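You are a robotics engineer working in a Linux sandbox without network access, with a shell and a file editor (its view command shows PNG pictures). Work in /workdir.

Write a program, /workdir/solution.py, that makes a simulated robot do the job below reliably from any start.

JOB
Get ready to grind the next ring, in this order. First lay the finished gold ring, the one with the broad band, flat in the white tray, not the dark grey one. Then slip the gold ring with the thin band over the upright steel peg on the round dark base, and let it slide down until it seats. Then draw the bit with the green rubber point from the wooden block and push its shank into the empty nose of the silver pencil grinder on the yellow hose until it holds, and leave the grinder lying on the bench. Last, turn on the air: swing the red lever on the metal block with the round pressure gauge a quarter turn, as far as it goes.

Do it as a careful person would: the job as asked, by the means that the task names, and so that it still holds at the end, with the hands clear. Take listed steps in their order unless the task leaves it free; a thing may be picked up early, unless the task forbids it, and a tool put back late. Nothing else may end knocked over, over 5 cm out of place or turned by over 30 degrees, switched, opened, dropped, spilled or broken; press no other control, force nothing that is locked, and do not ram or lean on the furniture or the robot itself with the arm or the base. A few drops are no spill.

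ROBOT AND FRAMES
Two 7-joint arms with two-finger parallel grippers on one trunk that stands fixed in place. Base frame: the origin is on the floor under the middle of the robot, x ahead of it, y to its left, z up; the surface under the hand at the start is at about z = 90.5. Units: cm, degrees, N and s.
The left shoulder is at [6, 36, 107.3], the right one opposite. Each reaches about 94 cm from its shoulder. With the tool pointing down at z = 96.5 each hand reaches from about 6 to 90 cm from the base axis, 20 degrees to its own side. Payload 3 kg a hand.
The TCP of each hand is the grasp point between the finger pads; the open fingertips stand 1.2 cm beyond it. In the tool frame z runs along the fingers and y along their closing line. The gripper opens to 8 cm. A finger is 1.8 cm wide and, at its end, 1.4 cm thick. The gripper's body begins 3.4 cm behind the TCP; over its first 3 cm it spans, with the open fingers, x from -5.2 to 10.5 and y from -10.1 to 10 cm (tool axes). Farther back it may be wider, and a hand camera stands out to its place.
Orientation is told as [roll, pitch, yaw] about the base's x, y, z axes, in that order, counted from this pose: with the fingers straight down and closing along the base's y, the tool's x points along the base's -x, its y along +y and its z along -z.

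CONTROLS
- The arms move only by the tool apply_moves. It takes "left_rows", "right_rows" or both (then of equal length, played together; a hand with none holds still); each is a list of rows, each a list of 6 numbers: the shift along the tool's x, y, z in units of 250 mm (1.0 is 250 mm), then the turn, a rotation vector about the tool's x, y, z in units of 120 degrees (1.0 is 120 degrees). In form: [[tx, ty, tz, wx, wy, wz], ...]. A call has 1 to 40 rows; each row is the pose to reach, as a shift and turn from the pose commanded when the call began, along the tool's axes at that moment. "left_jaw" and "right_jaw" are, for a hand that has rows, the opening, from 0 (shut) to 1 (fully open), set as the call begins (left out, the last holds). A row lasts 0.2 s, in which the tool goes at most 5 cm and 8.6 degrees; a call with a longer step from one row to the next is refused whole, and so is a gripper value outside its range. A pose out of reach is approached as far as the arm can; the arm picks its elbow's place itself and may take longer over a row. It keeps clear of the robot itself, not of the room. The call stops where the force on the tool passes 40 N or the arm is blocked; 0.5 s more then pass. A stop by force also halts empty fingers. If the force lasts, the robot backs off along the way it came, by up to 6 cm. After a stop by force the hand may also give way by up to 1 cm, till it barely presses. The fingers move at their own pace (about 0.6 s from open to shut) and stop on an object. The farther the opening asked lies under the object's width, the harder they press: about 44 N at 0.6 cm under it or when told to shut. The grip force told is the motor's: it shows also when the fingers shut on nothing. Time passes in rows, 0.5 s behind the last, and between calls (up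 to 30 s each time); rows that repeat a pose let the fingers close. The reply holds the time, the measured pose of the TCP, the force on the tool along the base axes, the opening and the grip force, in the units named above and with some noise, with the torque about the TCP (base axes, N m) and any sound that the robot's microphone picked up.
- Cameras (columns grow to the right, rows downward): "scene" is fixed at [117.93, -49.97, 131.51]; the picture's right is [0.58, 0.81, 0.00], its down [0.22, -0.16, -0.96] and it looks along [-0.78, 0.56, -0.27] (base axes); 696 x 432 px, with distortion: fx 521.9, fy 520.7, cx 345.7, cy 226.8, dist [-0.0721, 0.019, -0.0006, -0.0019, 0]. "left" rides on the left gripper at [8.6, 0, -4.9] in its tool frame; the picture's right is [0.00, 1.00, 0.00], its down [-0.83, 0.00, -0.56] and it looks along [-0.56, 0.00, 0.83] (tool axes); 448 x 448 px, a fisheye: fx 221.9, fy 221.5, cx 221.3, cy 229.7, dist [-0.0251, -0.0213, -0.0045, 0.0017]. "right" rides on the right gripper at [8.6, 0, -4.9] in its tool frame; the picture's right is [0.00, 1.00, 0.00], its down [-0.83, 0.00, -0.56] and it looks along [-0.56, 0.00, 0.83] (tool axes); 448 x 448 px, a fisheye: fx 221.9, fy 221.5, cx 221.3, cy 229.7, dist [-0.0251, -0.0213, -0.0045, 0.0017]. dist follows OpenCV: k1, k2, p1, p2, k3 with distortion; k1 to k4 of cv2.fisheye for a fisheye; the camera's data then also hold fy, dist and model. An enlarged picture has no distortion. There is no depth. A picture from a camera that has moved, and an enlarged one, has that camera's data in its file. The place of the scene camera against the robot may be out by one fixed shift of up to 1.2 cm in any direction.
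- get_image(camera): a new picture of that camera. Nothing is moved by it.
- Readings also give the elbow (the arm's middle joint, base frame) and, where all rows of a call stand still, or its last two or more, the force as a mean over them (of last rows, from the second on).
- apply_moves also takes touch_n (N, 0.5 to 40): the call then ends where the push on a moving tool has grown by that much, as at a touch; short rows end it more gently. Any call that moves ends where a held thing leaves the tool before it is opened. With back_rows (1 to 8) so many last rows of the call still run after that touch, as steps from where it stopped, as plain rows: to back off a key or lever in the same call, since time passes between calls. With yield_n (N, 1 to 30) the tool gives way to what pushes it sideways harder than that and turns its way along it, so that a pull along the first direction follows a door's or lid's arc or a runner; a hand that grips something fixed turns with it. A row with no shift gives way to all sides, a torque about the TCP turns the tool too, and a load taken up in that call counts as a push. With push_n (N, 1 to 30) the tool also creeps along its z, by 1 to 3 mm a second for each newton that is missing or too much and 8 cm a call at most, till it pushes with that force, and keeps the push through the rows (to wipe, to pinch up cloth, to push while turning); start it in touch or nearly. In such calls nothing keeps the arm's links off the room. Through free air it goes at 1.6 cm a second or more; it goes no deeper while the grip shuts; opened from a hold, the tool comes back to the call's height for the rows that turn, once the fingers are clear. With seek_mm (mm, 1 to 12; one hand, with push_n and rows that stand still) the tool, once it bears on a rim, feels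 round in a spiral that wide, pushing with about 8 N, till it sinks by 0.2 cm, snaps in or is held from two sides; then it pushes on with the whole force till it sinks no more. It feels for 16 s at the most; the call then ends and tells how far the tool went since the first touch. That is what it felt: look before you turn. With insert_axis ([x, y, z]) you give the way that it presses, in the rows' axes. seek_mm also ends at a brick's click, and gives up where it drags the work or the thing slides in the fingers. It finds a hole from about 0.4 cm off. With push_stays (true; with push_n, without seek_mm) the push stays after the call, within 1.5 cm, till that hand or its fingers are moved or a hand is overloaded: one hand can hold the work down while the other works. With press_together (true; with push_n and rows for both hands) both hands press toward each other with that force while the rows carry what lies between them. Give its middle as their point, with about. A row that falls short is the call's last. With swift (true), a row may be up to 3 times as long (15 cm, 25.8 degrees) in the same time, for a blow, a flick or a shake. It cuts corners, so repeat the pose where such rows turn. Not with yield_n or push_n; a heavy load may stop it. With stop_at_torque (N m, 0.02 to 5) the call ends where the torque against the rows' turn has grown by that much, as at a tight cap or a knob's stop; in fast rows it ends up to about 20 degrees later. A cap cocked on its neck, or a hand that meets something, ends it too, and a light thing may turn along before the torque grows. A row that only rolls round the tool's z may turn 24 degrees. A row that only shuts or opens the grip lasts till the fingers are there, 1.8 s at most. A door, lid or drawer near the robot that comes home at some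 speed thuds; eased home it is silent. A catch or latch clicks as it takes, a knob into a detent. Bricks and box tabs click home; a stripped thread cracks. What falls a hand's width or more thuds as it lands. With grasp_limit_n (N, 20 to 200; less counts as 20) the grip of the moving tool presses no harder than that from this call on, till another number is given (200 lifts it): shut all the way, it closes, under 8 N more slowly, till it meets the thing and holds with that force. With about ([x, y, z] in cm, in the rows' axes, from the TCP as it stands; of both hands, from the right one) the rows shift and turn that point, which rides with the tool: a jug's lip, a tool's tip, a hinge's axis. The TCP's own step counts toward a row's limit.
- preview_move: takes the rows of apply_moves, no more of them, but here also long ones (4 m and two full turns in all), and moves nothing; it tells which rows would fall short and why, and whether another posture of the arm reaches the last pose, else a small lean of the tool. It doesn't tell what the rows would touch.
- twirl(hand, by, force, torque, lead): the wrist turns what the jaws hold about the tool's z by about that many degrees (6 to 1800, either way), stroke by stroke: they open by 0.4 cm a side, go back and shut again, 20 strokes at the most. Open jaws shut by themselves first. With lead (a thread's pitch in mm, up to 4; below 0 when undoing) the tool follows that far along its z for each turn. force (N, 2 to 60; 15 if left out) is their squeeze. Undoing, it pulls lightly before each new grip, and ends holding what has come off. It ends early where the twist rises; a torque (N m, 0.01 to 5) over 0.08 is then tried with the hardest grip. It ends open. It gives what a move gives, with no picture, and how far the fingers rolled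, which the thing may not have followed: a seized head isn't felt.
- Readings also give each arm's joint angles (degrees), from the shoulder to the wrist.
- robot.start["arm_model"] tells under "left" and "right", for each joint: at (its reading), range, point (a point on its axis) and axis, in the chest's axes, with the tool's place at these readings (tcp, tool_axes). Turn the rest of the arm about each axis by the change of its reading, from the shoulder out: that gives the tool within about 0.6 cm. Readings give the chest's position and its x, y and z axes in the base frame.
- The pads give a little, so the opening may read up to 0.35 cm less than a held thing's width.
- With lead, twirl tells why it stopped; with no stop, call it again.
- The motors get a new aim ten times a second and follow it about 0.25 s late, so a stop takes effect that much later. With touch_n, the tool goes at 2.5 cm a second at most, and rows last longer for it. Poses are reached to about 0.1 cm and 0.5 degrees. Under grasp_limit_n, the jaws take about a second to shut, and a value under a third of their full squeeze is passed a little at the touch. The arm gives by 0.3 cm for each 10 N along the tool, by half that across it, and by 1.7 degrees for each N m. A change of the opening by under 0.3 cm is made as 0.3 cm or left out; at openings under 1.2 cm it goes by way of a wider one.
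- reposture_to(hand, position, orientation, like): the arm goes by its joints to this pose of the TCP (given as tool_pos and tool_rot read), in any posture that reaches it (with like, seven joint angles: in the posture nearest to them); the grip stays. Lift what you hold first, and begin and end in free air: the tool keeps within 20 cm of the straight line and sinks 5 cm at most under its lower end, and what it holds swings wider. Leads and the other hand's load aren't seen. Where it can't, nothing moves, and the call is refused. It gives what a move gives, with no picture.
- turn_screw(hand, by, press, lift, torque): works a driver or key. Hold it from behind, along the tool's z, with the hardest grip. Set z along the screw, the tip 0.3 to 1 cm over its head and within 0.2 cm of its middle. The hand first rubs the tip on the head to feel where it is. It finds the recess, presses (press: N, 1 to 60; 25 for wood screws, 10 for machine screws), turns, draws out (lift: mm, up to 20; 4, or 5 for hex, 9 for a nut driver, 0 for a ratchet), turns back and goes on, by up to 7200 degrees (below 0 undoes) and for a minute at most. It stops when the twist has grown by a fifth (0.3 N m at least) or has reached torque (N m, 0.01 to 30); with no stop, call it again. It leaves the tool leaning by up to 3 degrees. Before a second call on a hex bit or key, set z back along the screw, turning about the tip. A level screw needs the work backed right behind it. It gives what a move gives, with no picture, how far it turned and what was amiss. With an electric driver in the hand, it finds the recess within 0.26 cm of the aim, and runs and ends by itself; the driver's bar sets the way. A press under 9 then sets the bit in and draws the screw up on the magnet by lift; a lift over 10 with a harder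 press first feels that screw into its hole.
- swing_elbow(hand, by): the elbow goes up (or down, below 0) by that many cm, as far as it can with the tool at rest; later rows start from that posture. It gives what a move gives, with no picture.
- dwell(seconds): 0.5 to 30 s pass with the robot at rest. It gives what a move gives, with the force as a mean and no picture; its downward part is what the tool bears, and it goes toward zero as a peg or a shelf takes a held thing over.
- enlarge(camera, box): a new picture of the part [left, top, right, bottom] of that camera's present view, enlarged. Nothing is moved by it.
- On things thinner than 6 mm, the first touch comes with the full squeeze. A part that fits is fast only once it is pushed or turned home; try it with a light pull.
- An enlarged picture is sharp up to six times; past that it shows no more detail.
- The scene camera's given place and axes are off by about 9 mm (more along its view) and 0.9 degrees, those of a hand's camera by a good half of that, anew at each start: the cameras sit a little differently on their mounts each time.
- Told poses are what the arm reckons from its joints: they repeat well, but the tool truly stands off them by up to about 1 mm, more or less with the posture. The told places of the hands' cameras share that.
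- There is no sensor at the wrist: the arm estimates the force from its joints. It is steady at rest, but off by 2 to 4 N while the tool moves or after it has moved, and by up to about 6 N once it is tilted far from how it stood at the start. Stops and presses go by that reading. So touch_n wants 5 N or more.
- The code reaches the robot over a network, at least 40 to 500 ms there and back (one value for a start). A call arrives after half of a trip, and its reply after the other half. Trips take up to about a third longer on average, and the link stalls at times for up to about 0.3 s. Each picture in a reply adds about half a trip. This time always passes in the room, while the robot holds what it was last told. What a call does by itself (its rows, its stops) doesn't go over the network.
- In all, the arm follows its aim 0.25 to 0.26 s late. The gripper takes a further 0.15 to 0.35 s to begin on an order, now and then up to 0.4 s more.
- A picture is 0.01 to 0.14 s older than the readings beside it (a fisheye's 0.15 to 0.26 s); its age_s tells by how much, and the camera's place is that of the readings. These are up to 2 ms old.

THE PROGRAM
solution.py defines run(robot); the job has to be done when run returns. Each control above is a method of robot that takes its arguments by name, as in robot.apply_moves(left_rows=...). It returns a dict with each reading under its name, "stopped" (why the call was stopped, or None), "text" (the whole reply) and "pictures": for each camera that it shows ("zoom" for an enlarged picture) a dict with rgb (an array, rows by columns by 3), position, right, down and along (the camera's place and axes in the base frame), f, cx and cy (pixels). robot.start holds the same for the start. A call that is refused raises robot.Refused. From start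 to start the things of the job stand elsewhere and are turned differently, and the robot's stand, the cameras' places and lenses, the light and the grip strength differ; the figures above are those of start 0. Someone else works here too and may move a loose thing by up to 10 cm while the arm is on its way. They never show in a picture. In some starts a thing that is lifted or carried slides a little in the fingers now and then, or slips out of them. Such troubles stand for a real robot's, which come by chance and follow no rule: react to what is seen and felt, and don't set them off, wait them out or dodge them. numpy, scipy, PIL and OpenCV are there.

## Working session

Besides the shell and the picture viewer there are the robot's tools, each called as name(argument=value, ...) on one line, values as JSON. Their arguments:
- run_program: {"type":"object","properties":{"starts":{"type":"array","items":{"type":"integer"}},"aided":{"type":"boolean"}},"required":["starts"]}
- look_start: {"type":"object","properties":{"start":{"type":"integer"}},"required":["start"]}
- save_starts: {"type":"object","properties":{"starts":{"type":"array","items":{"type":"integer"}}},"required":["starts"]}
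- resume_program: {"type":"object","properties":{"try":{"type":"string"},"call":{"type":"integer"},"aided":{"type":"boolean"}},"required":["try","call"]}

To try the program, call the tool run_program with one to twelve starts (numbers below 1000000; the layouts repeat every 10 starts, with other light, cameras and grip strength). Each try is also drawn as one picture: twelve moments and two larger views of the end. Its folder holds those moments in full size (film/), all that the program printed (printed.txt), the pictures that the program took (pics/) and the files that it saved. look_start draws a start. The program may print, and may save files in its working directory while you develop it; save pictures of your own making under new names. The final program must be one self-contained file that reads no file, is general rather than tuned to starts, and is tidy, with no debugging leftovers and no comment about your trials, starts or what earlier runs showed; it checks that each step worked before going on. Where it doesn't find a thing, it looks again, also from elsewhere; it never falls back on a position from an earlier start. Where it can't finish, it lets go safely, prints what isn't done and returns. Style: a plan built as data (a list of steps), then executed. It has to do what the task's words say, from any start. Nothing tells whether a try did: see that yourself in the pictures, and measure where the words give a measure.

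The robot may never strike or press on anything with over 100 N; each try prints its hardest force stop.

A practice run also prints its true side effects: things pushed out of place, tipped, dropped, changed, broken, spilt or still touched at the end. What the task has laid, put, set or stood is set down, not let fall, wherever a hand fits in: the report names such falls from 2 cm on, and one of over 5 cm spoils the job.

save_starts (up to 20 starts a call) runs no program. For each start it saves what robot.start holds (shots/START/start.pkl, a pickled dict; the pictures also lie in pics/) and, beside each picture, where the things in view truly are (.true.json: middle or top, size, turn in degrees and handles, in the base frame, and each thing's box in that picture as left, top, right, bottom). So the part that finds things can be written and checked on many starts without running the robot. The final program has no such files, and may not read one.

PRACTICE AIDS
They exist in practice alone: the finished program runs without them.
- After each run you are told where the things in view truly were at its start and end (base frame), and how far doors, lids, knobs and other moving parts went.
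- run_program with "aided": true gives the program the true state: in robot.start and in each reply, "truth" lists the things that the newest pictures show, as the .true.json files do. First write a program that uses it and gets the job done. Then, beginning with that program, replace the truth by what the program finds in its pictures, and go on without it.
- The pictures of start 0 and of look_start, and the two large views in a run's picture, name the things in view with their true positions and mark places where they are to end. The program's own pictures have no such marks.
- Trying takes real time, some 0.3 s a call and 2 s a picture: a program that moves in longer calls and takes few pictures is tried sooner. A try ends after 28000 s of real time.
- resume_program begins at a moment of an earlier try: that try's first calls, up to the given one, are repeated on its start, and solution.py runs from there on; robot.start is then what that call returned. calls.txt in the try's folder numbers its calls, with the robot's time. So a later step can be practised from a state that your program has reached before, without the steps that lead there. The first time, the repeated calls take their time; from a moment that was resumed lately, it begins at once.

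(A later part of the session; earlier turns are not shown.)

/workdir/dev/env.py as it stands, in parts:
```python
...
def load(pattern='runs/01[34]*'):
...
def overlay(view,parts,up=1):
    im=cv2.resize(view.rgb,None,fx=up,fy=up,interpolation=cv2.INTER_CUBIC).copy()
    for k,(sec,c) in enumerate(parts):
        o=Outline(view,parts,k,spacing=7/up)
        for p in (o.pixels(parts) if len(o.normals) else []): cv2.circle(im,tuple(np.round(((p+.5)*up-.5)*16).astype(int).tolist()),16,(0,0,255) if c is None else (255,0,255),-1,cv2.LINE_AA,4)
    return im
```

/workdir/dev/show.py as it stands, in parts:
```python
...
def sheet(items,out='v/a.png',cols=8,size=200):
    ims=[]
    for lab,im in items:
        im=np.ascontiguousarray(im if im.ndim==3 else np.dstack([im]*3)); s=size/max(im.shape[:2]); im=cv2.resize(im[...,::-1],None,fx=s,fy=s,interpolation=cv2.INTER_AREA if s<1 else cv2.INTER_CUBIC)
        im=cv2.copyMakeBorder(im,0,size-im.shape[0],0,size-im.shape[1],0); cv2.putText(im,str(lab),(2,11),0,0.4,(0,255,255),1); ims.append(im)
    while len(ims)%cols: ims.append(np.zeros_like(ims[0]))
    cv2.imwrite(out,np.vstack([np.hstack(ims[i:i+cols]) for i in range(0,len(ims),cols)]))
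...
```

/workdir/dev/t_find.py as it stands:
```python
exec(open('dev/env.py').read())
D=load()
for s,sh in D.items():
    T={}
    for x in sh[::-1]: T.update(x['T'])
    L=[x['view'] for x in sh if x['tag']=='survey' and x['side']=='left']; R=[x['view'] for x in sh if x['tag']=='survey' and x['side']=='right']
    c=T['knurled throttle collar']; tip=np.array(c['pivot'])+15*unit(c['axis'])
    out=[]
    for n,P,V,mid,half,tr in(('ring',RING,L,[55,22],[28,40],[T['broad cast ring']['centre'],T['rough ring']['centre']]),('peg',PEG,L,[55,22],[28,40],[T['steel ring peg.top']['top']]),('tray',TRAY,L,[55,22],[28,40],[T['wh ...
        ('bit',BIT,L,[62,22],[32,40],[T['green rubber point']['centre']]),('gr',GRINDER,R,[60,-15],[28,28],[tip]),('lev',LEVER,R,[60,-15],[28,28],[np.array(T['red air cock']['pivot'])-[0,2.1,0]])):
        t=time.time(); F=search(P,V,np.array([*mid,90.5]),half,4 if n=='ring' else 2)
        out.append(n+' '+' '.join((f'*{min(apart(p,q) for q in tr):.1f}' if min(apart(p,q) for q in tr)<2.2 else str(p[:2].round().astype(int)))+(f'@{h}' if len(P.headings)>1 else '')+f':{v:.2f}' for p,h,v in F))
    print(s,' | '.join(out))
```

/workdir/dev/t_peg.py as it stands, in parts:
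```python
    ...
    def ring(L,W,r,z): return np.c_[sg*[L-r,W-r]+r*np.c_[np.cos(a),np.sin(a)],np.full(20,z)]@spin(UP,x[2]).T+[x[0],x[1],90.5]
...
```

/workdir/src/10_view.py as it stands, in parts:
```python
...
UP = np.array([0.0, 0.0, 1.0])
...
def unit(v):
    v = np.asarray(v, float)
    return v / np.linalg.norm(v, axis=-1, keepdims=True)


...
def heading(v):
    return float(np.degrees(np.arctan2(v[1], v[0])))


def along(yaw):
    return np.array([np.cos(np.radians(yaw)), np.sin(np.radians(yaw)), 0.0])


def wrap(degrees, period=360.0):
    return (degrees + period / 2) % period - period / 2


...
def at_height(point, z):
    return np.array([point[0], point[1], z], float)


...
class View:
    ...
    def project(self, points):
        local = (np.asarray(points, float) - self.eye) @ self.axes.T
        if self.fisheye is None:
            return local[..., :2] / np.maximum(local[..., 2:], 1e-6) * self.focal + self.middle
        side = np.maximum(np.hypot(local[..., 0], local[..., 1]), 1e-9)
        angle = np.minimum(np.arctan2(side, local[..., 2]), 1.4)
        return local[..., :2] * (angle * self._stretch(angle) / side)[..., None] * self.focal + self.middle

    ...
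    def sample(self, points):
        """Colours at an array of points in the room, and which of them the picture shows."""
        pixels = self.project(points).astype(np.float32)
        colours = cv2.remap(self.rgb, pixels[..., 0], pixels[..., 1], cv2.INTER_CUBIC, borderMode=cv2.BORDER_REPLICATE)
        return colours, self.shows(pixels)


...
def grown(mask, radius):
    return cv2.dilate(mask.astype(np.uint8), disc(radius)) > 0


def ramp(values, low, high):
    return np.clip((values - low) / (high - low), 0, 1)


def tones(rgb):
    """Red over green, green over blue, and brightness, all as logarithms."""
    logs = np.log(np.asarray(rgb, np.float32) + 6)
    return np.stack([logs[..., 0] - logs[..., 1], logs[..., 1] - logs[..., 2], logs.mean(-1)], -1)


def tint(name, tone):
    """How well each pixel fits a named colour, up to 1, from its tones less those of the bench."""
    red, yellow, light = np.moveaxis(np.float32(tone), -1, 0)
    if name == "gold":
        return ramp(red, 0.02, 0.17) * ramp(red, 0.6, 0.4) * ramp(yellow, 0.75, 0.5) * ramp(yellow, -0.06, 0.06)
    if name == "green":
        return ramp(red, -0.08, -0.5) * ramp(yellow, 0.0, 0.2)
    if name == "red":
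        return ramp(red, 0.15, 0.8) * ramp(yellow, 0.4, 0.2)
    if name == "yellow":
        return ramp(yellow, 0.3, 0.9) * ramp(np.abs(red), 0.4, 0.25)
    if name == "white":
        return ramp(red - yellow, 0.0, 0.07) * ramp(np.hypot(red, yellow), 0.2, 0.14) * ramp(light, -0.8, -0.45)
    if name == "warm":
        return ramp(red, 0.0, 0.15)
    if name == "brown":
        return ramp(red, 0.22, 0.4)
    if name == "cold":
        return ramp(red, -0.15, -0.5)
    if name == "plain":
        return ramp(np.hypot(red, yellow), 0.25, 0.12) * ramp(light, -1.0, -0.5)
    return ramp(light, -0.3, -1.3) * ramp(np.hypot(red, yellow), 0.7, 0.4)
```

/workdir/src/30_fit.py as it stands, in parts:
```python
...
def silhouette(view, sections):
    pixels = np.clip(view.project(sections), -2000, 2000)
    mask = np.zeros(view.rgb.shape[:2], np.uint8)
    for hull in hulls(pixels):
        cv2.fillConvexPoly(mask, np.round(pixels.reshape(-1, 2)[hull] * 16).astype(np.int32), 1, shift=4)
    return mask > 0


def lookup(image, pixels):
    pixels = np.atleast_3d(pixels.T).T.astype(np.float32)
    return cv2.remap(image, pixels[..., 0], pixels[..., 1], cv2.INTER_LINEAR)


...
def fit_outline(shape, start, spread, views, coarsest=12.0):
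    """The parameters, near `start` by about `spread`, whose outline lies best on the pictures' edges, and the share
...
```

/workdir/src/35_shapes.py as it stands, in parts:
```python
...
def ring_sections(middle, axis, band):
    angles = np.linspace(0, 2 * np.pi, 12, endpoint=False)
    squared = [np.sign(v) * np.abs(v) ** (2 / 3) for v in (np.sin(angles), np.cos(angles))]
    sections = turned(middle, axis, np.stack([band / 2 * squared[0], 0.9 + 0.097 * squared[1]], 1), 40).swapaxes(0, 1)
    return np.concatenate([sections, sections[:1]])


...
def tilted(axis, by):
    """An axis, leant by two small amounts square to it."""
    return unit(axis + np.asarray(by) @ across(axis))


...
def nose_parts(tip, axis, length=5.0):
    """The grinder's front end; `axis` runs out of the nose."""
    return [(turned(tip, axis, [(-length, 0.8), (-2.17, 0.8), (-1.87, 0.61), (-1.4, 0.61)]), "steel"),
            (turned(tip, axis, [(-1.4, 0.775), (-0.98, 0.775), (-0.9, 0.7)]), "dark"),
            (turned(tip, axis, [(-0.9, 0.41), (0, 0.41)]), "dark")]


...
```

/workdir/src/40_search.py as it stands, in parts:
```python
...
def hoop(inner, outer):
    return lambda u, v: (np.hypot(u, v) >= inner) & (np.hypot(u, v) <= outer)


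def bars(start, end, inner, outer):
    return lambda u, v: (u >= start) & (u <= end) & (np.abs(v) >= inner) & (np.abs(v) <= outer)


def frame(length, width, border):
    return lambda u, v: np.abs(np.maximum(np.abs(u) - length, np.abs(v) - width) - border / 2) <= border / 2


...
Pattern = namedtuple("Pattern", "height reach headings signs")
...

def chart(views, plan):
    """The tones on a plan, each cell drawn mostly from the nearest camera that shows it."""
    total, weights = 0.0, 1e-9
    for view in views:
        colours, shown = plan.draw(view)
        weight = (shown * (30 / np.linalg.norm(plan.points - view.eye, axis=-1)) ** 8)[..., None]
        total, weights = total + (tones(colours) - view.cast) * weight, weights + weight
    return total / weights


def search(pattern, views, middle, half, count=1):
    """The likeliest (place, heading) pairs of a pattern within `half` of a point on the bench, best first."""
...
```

View /workdir/v/a.png

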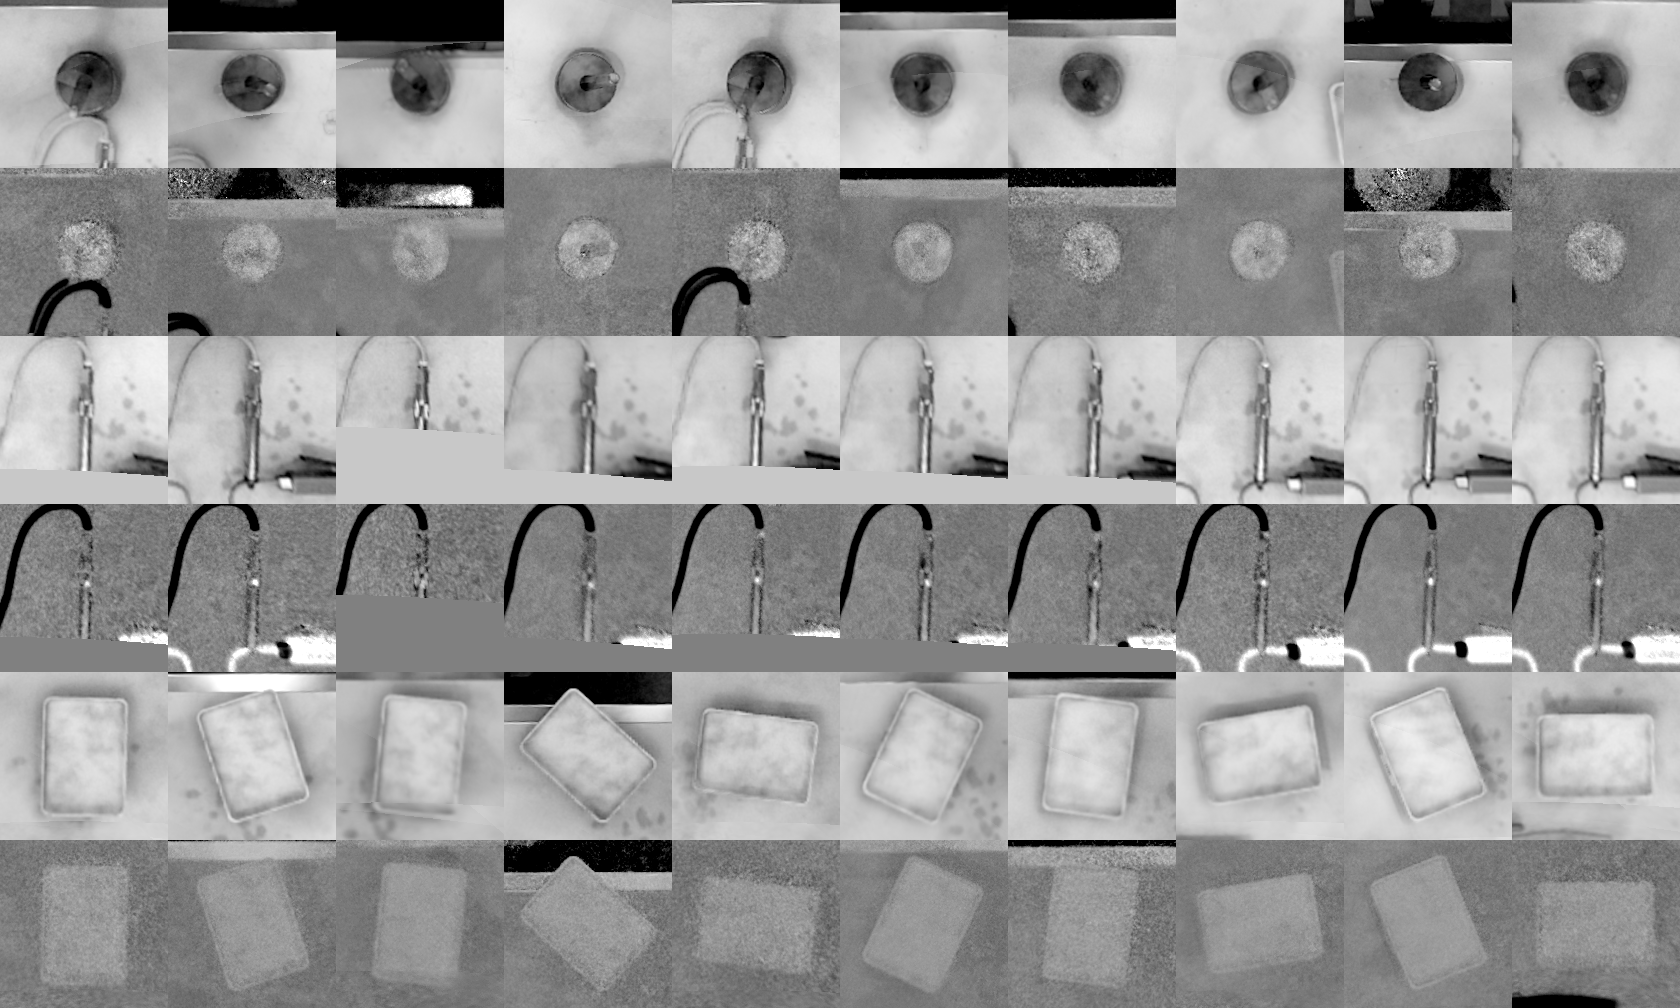

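```bash
cd /workdir; python3 - <<'E'
s=open('src/10_view.py').read()
s=s.replace('''    if name == "plain":
        return ramp(np.hypot(red, yellow), 0.25, 0.12) * ramp(light, -1.0, -0.5)
''','''    if name == "grey":
        return ramp(np.hypot(red, yellow), 0.3, 0.15)
    if name == "edge":
        return ramp(np.hypot(*np.gradient(light)), 0.02, 0.1)
''').replace("ramp(red - yellow, 0.0, 0.07)","ramp(red - yellow, 0.0, 0.05)")
open('src/10_view.py','w').write(s)
s=open('src/40_search.py').read()
a=s.index('RING = '); b=s.index('def chart')
s=s[:a]+'''RING = Pattern(0.3, 2.3, [0], [("warm", hoop(0.65, 1.1), 0.08, 0.6), ("warm", hoop(1.5, 2.3), 0.55, 0.0),
                               ("warm", hoop(0, 0.4), 0.95, 0.45), ("brown", hoop(0, 2.3), 0.15, 0.0),
                               ("cold", hoop(0, 2.3), 0.5, 0.0), ("yellow", hoop(0, 1.1), 0.2, 0.0)])
PEG = Pattern(1.8, 6.0, [0], [("dark", hoop(0, 3.3), 0.15, 0.7), ("dark", hoop(4.4, 6.0), 0.45, 0.0),
                              ("edge", hoop(3.2, 4.0), 0.1, 0.7), ("cold", hoop(0, 6.0), 0.25, 0.0)])
TRAY = Pattern(1.2, 11.0, range(-90, 90, 6), [("white", bars(-6.4, 6.4, 0, 4.4), 0.2, 0.9),
                                              ("white", frame(7.2, 5.2, 1.5), 0.8, 0.0),
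                                              ("edge", frame(6.4, 4.4, 0.8), 0.0, 0.8)])
BIT = Pattern(4.2, 2.5, [0], [("green", hoop(0, 0.4), 0.05, 0.9), ("cold", hoop(1.8, 2.5), 0.45, 0.0)])
GRINDER = Pattern(0.9, 17.0, range(0, 360, 3),
                  [("edge", bars(-14, 0, 0, 0.9), 0.3, 1.0), ("edge", bars(-14, -2, 1.6, 2.6), 0.6, 0.0),
                   ("grey", bars(-14.4, -1, 0, 0.7), 0.75, 1.0), ("yellow", bars(-16.2, -15.3, 0, 0.3), 0.1, 0.9),
                   ("yellow", bars(-14.6, -13, 0, 0.6), 0.3, 0.0)])
LEVER = Pattern(6.4, 5.0, range(0, 180, 6), [("red", bars(-2.6, 2.6, 0, 0.4), 0.3, 1.0),
                                             ("red", frame(3.3, 1.0, 1.2), 0.2, 0.0)])


'''+s[b:]
open('src/40_search.py','w').write(s)
E
time python3 dev/t_find.py
```

```text
20 ring *0.3:0.75 *0.2:0.41 [68 21]:0.30 [70 -3]:0.26 | peg *1.0:0.89 [45 -6]:0.19 | tray *0.5@0:0.68 [44 47]@0:0.24 | bit *0.2:0.46 | gr *0.5@357:0.40 [ 68 -32]@273:0.16 | lev [ 39 -39]@90:0.09
21 ring *0.2:0.55 *0.1:0.45 [63 26]:0.28 [78 12]:0.25 | peg *0.2:0.94 [75 18]:0.25 | tray *0.5@18:0.49 [36 48]@-90:0.27 | bit *0.2:0.55 | gr *0.8@357:0.36 [34  4]@165:0.14 | lev [ 35 -36]@96:0.09
22 ring *0.1:0.65 *0.1:0.59 [81 21]:0.46 [82 20]:0.38 | peg *0.4:0.51 [ 71 -18]:0.14 | tray *0.3@-6:0.50 [48 50]@-6:0.20 | bit  | gr *0.6@357:0.19 | lev [ 43 -39]@84:0.06
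23 ring *0.2:0.60 *0.2:0.53 [57 -1]:0.29 [68 26]:0.24 | peg *0.4:0.53 [ 67 -16]:0.17 | tray *0.6@48:0.59 [82  2]@-84:0.20 | bit *0.1:0.69 | gr *0.8@357:0.35 [ 68 -27]@273:0.20 | lev [ 39 -36]@84:0.04
24 ring *0.0:0.75 *0.1:0.63 [75 16]:0.39 [77 16]:0.36 | peg *0.6:0.87 [79  7]:0.23 | tray *0.4@84:0.49 [81 -4]@84:0.14 | bit *0.1:0.74 | gr *0.6@357:0.43 [40 -5]@141:0.13 | lev 
25 ring *0.3:0.63 *0.3:0.40 [68 21]:0.34 [77 21]:0.28 | peg *0.4:0.99 [43  7]:0.14 | tray *0.2@-24:0.49 [81  1]@-84:0.18 | bit *0.1:0.50 | gr *0.6@357:0.49 [ 67 -32]@270:0.16 | lev [ 39 -40]@84:0.05
26 ring *0.3:0.64 *0.2:0.55 [77 21]:0.33 [68 21]:0.32 | peg *0.4:0.96 [79 12]:0.21 | tray *0.4@-6:0.52 [81  1]@-90:0.23 | bit *0.3:0.35 | gr *0.5@357:0.44 [ 67 -32]@270:0.07 | lev 
27 ring *0.2:0.56 *0.1:0.36 [63 21]:0.34 [78  7]:0.30 | peg *0.5:0.54 [80 62]:0.28 | tray *0.5@-78:0.65 [80  2]@-90:0.21 | bit *0.2:0.45 | gr *0.6@357:0.34 [ 50 -29]@183:0.11 | lev *0.6@96:0.55 [ 64 -32]@96:0.12
28 ring *0.2:0.68 *0.0:0.55 [70 16]:0.37 [63 16]:0.36 | peg *0.1:0.63 [80 57]:0.23 | tray *0.5@24:0.73 [80  3]@-90:0.21 | bit *0.3:0.67 | gr *0.6@357:0.53 [ 50 -33]@177:0.12 | lev *0.2@90:0.96 [ 64 -37]@96:0.29
29 ring *0.1:0.68 *0.0:0.56 [63 21]:0.34 [78  7]:0.29 | peg *0.4:1.00 [80 62]:0.29 | tray *0.2@-90:0.56 [80  2]@-90:0.16 | bit *0.2:0.48 | gr *0.5@357:0.41 [ 66 -30]@297:0.11 | lev *0.6@96:0.24
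real	0m41.693s
user	0m41.651s
sys	0m0.640s
```

```bash
cd /workdir; cat > src/45_measure.py <<'E'
# ---------------------------------------------------------------- measuring the things

Ring = namedtuple("Ring", "middle axis band")


def measure_ring(view, foot, hidden=(), shift=0.3, rise=0.15, tilt=0.02, axis=UP):
    """The gold ring that stands on about this point, or None. Both band widths are tried."""
    def parts(x):
        return [(ring_sections(x[:3] + axis * x[3] / 2, tilted(axis, x[4:]), x[3]), "gold"), *hidden]

    reach = 0.6 * shift * view.focal[0] / np.linalg.norm(foot - view.eye)
    fits = [fit_outline(parts, [*foot, band, 0, 0], [shift, shift, rise, 0.04, tilt, tilt], [view], reach)
            for band in (THIN_BAND, BROAD_BAND)]
    x, support = max(fits, key=lambda fit: fit[1])
    global DBG; DBG=[(f[0][3].round(2),round(f[1],2)) for f in fits]
    return Ring(x[:3] + axis * x[3] / 2, tilted(axis, x[4:]), x[3]) if support > 0.6 else None


def stub_heading(view, ring):
    """Which way the ring's casting stub points; if it doesn't show beside the band, it is in line with the view."""
    headings = np.arange(0, 360, 4)
    points = ring.middle + np.array([[along(h) * radius for radius in (1.08, 1.12, 1.16)] for h in headings])
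    band = grown(silhouette(view, ring_sections(*ring)), 3).astype(np.float32)
    gold = tint("gold", tones(view.sample(points)[0]) - view.cast) * (1 - lookup(band, view.project(points)))
    score = gold.mean(1) + np.roll(gold.mean(1), 1)
    global DBG2; DBG2=score.max()
    return float(headings[score.argmax()]) if score.max() > 0.5 else heading(ring.middle - view.eye)


E
cat > dev/t_ring3.py <<'E'
exec(open('dev/env.py').read())
D=load()
items=[]
for n in('broad cast ring','rough ring'):
  for s,sh in D.items():
    out=[]
    for x in [x for x in sh if x['tag'] in('ring_hi:'+n,'ring_lo:'+n)][:2]:
        c=np.array(x['T'][n]['centre']); v=x['view']
        F=search(RING,[v],at_height(c+[.4,-.3,0],90.5),1.5)
        if not F: out.append('no cand'); continue
        r=measure_ring(v,at_height(F[0][0],90.5))
        if r is None: out.append(f'none {DBG}'); items.append((x['id'],v.rgb)); continue
        h=stub_heading(v,r)
        out.append(f"{F[0][2]:.2f} {r.middle-c} {' '.join('%.2f/%.2f'%d for d in DBG)} stub {wrap(h-x['T'][n]['yaw']):.0f} {DBG2:.1f}")
        if s in (21,22,23): items.append((x['id'],overlay(v,[(ring_sections(*r),'gold')])))
    print(n[:5],s,' | '.join(out))
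sheet(items,cols=6,size=300)
E
time python3 dev/t_ring3.py
```

```text
broad 20 1.00 [-0.07  0.31  0.26] 0.40/0.93 0.60/0.98 stub 3 1.2 | 1.00 [-0.04  0.29  0.17] 0.54/0.98 0.65/0.99 stub 19 0.0
broad 21 0.84 [-0.04 -0.01  0.21] 0.59/0.71 0.62/0.70 stub 3 1.9 | 0.72 [-0.06  0.    0.11] 0.60/0.70 0.64/0.71 stub 67 0.7
broad 22 1.00 [ 0.18  0.09 -0.01] 0.58/0.98 0.61/0.98 stub 3 1.1 | 0.99 [ 0.22  0.06 -0.07] 0.53/0.94 0.66/0.97 stub -167 0.0
broad 23 0.99 [-0.16  0.11  0.1 ] 0.55/0.98 0.59/0.99 stub 1 0.8 | 0.99 [-0.19  0.1   0.07] 0.58/0.99 0.59/0.99 stub -155 1.9
broad 24 0.98 [-0.13  0.09  0.23] 0.57/0.99 0.61/0.99 stub 2 0.7 | 0.98 [-0.06  0.09  0.1 ] 0.64/0.98 0.66/0.99 stub 9 0.0
broad 25 1.00 [ 0.05 -0.12  0.06] 0.57/0.97 0.59/0.97 stub 1 1.6 | 1.00 [ 0.03 -0.12 -0.05] 0.63/1.00 0.64/1.00 stub -22 0.0
broad 26 0.98 [-0.   -0.1  -0.02] 0.58/0.99 0.60/0.99 stub -11 0.5 | 0.99 [ 0.07 -0.1  -0.13] 0.64/1.00 0.64/0.99 stub -11 0.1
broad 27 0.92 [-0.2   0.07  0.17] 0.43/0.85 0.60/0.86 stub 148 1.2 | 0.91 [-0.15  0.07  0.1 ] 0.64/0.86 0.65/0.86 stub -10 0.0
broad 28 0.98 [-0.13 -0.06  0.12] 0.60/0.97 0.62/0.97 stub 2 1.7 | 0.96 [-0.1  -0.02  0.05] 0.64/1.00 0.64/1.00 stub -22 0.1
broad 29 0.98 [-0.12  0.04  0.05] 0.59/0.99 0.61/0.99 stub 4 0.6 | 0.99 [-0.11  0.06 -0.01] 0.64/0.99 0.65/0.98 stub 16 0.0
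rough 20 0.94 [-0.1   0.32  0.36] 0.35/0.97 0.36/0.97 stub 1 1.4 | 0.90 [-0.08  0.22  0.18] 0.38/0.98 0.39/0.99 stub 1 0.7
rough 21 1.00 [-0.11  0.19  0.28] 0.34/0.97 0.35/0.97 stub 0 1.4 | 1.00 [-0.05  0.28  0.14] 0.37/0.99 0.38/0.99 stub 21 0.1
rough 22 0.99 [0.13 0.09 0.05] 0.35/0.98 0.36/0.98 stub 2 1.9 | 0.99 [ 0.11  0.07 -0.  ] 0.38/0.99 0.38/0.99 stub 2 0.7
rough 23 1.00 [-0.12  0.21  0.2 ] 0.31/0.98 0.32/0.97 stub 2 1.3 | 1.00 [-0.04  0.07 -0.02] 0.38/0.98 0.37/0.98 stub 2 1.3
rough 24 0.97 [0.02 0.08 0.29] 0.34/0.98 0.37/0.98 stub 3 1.7 | 0.96 [0.04 0.07 0.16] 0.38/0.98 0.38/0.98 stub 3 1.0
rough 25 0.98 [ 0.07 -0.15  0.13] 0.34/0.99 0.37/0.98 stub 2 1.6 | 0.99 [ 0.13 -0.15  0.  ] 0.37/0.98 0.37/0.98 stub 2 1.3
rough 26 0.98 [-0.17 -0.18  0.13] 0.34/0.98 0.35/0.98 stub 1 1.6 | 0.99 [-0.15 -0.19 -0.04] 0.38/0.99 0.38/0.99 stub 9 0.4
rough 27 1.00 [-0.07  0.09  0.28] 0.33/0.99 0.35/0.98 stub 0 1.8 | 1.00 [-0.01  0.07  0.11] 0.38/0.98 0.39/0.99 stub 0 0.7
rough 28 1.00 [-0.12 -0.02  0.21] 0.33/0.97 0.35/0.97 stub 3 1.6 | 1.00 [-0.02 -0.03  0.02] 0.38/0.98 0.38/0.98 stub 3 0.7
rough 29 1.00 [-0.11  0.13  0.15] 0.34/0.98 0.35/0.98 stub 4 1.6 | 0.99 [-0.03  0.15 -0.01] 0.37/0.99 0.37/0.99 stub 17 0.0
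real	0m11.996s
user	0m21.495s
sys	0m1.829s
```

View /workdir/v/a.png

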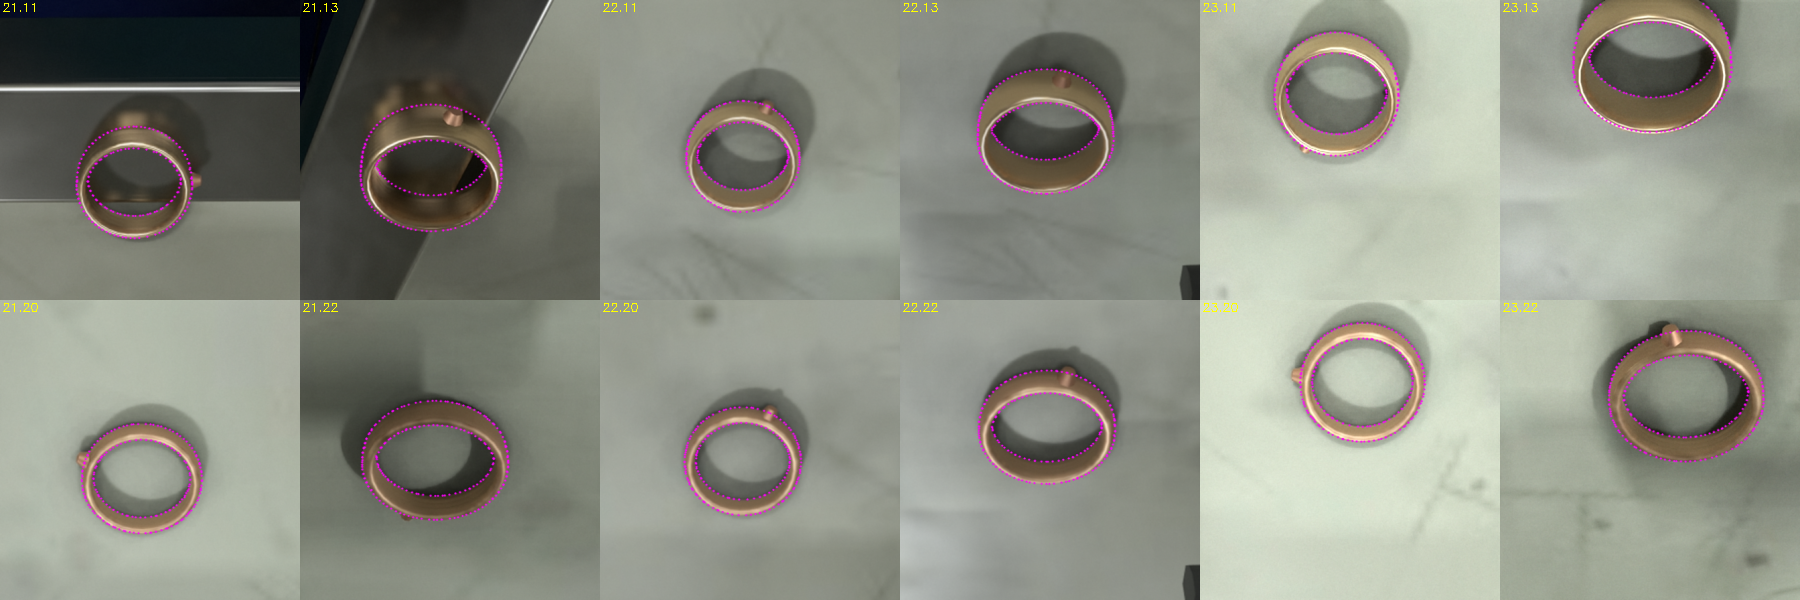

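```bash
cd /workdir; df -h . | tail -1; du -sh runs; python3 - <<'E'
exec(open('dev/env.py').read())
D=load()
for s,sh in D.items():
    out=[]
    for x in sh:
        if x['tag'] in('nose_in','nose_done'):
            T=x['T']; c=T['knurled throttle collar']; d=unit(c['axis']); N=(np.array(c['pivot'])+d*15+np.array(T['pencil air grinder']['centre'])+d*7.5)/2
            v=x['view']; q,g=fit_outline(lambda q:nose_parts(q[:3],tilted(d,q[3:])),[*N,0,0],[.3,.3,.3,.04,.04],[v],20)
            d=tilted(d,q[3:]); st=np.arange(0.2,3.0,.02); side=unit(np.cross(d,q[:3]-v.eye))
            line=q[:3]+st[:,None,None]*d+np.linspace(-.15,.15,5)[:,None]*side
            gr=tint('green',tones(v.sample(line)[0])-v.cast).mean(1)
            out.append((x['tag'],round(g,2),round(st[np.cumsum(gr-.5).argmin()],2),round(np.cumsum(gr-.5)[-1]-np.cumsum(gr-.5).min(),1),round((np.array(T['green rubber point']['centre'])-N)@d,2)))
    print(s,*[' '.join(map(str,o)) for o in out])
E
```

```text
/dev/vda        252G  2.5G   79G   4% /
1.1G	runs
20 nose_in 0.81 1.32 39.2 1.01 nose_done 0.78 1.28 41.7 1.05
21 nose_in 0.82 1.34 38.9 0.98 nose_done 0.81 1.3 38.7 1.06
22 nose_in 0.71 1.34 13.7 0.92 nose_done 0.79 1.32 28.5 0.99
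23 nose_in 0.85 1.28 39.6 1.03 nose_done 0.78 1.3 41.5 1.07
24 nose_in 0.84 1.44 38.0 0.96 nose_done 0.7 1.3 39.1 0.93
25 nose_in 0.7 1.3 37.8 1.02 nose_done 0.65 1.28 42.1 0.97
26 nose_in 0.68 1.32 39.5 0.98 nose_done 0.74 1.3 41.6 0.99
27 nose_in 0.8 1.34 36.2 1.01 nose_done 0.78 1.32 39.8 1.0
28 nose_in 0.82 1.32 39.3 0.96 nose_done 0.83 1.28 39.4 0.97
29 nose_in 0.75 1.32 39.1 0.98 nose_done 0.81 1.32 41.1 0.98
```

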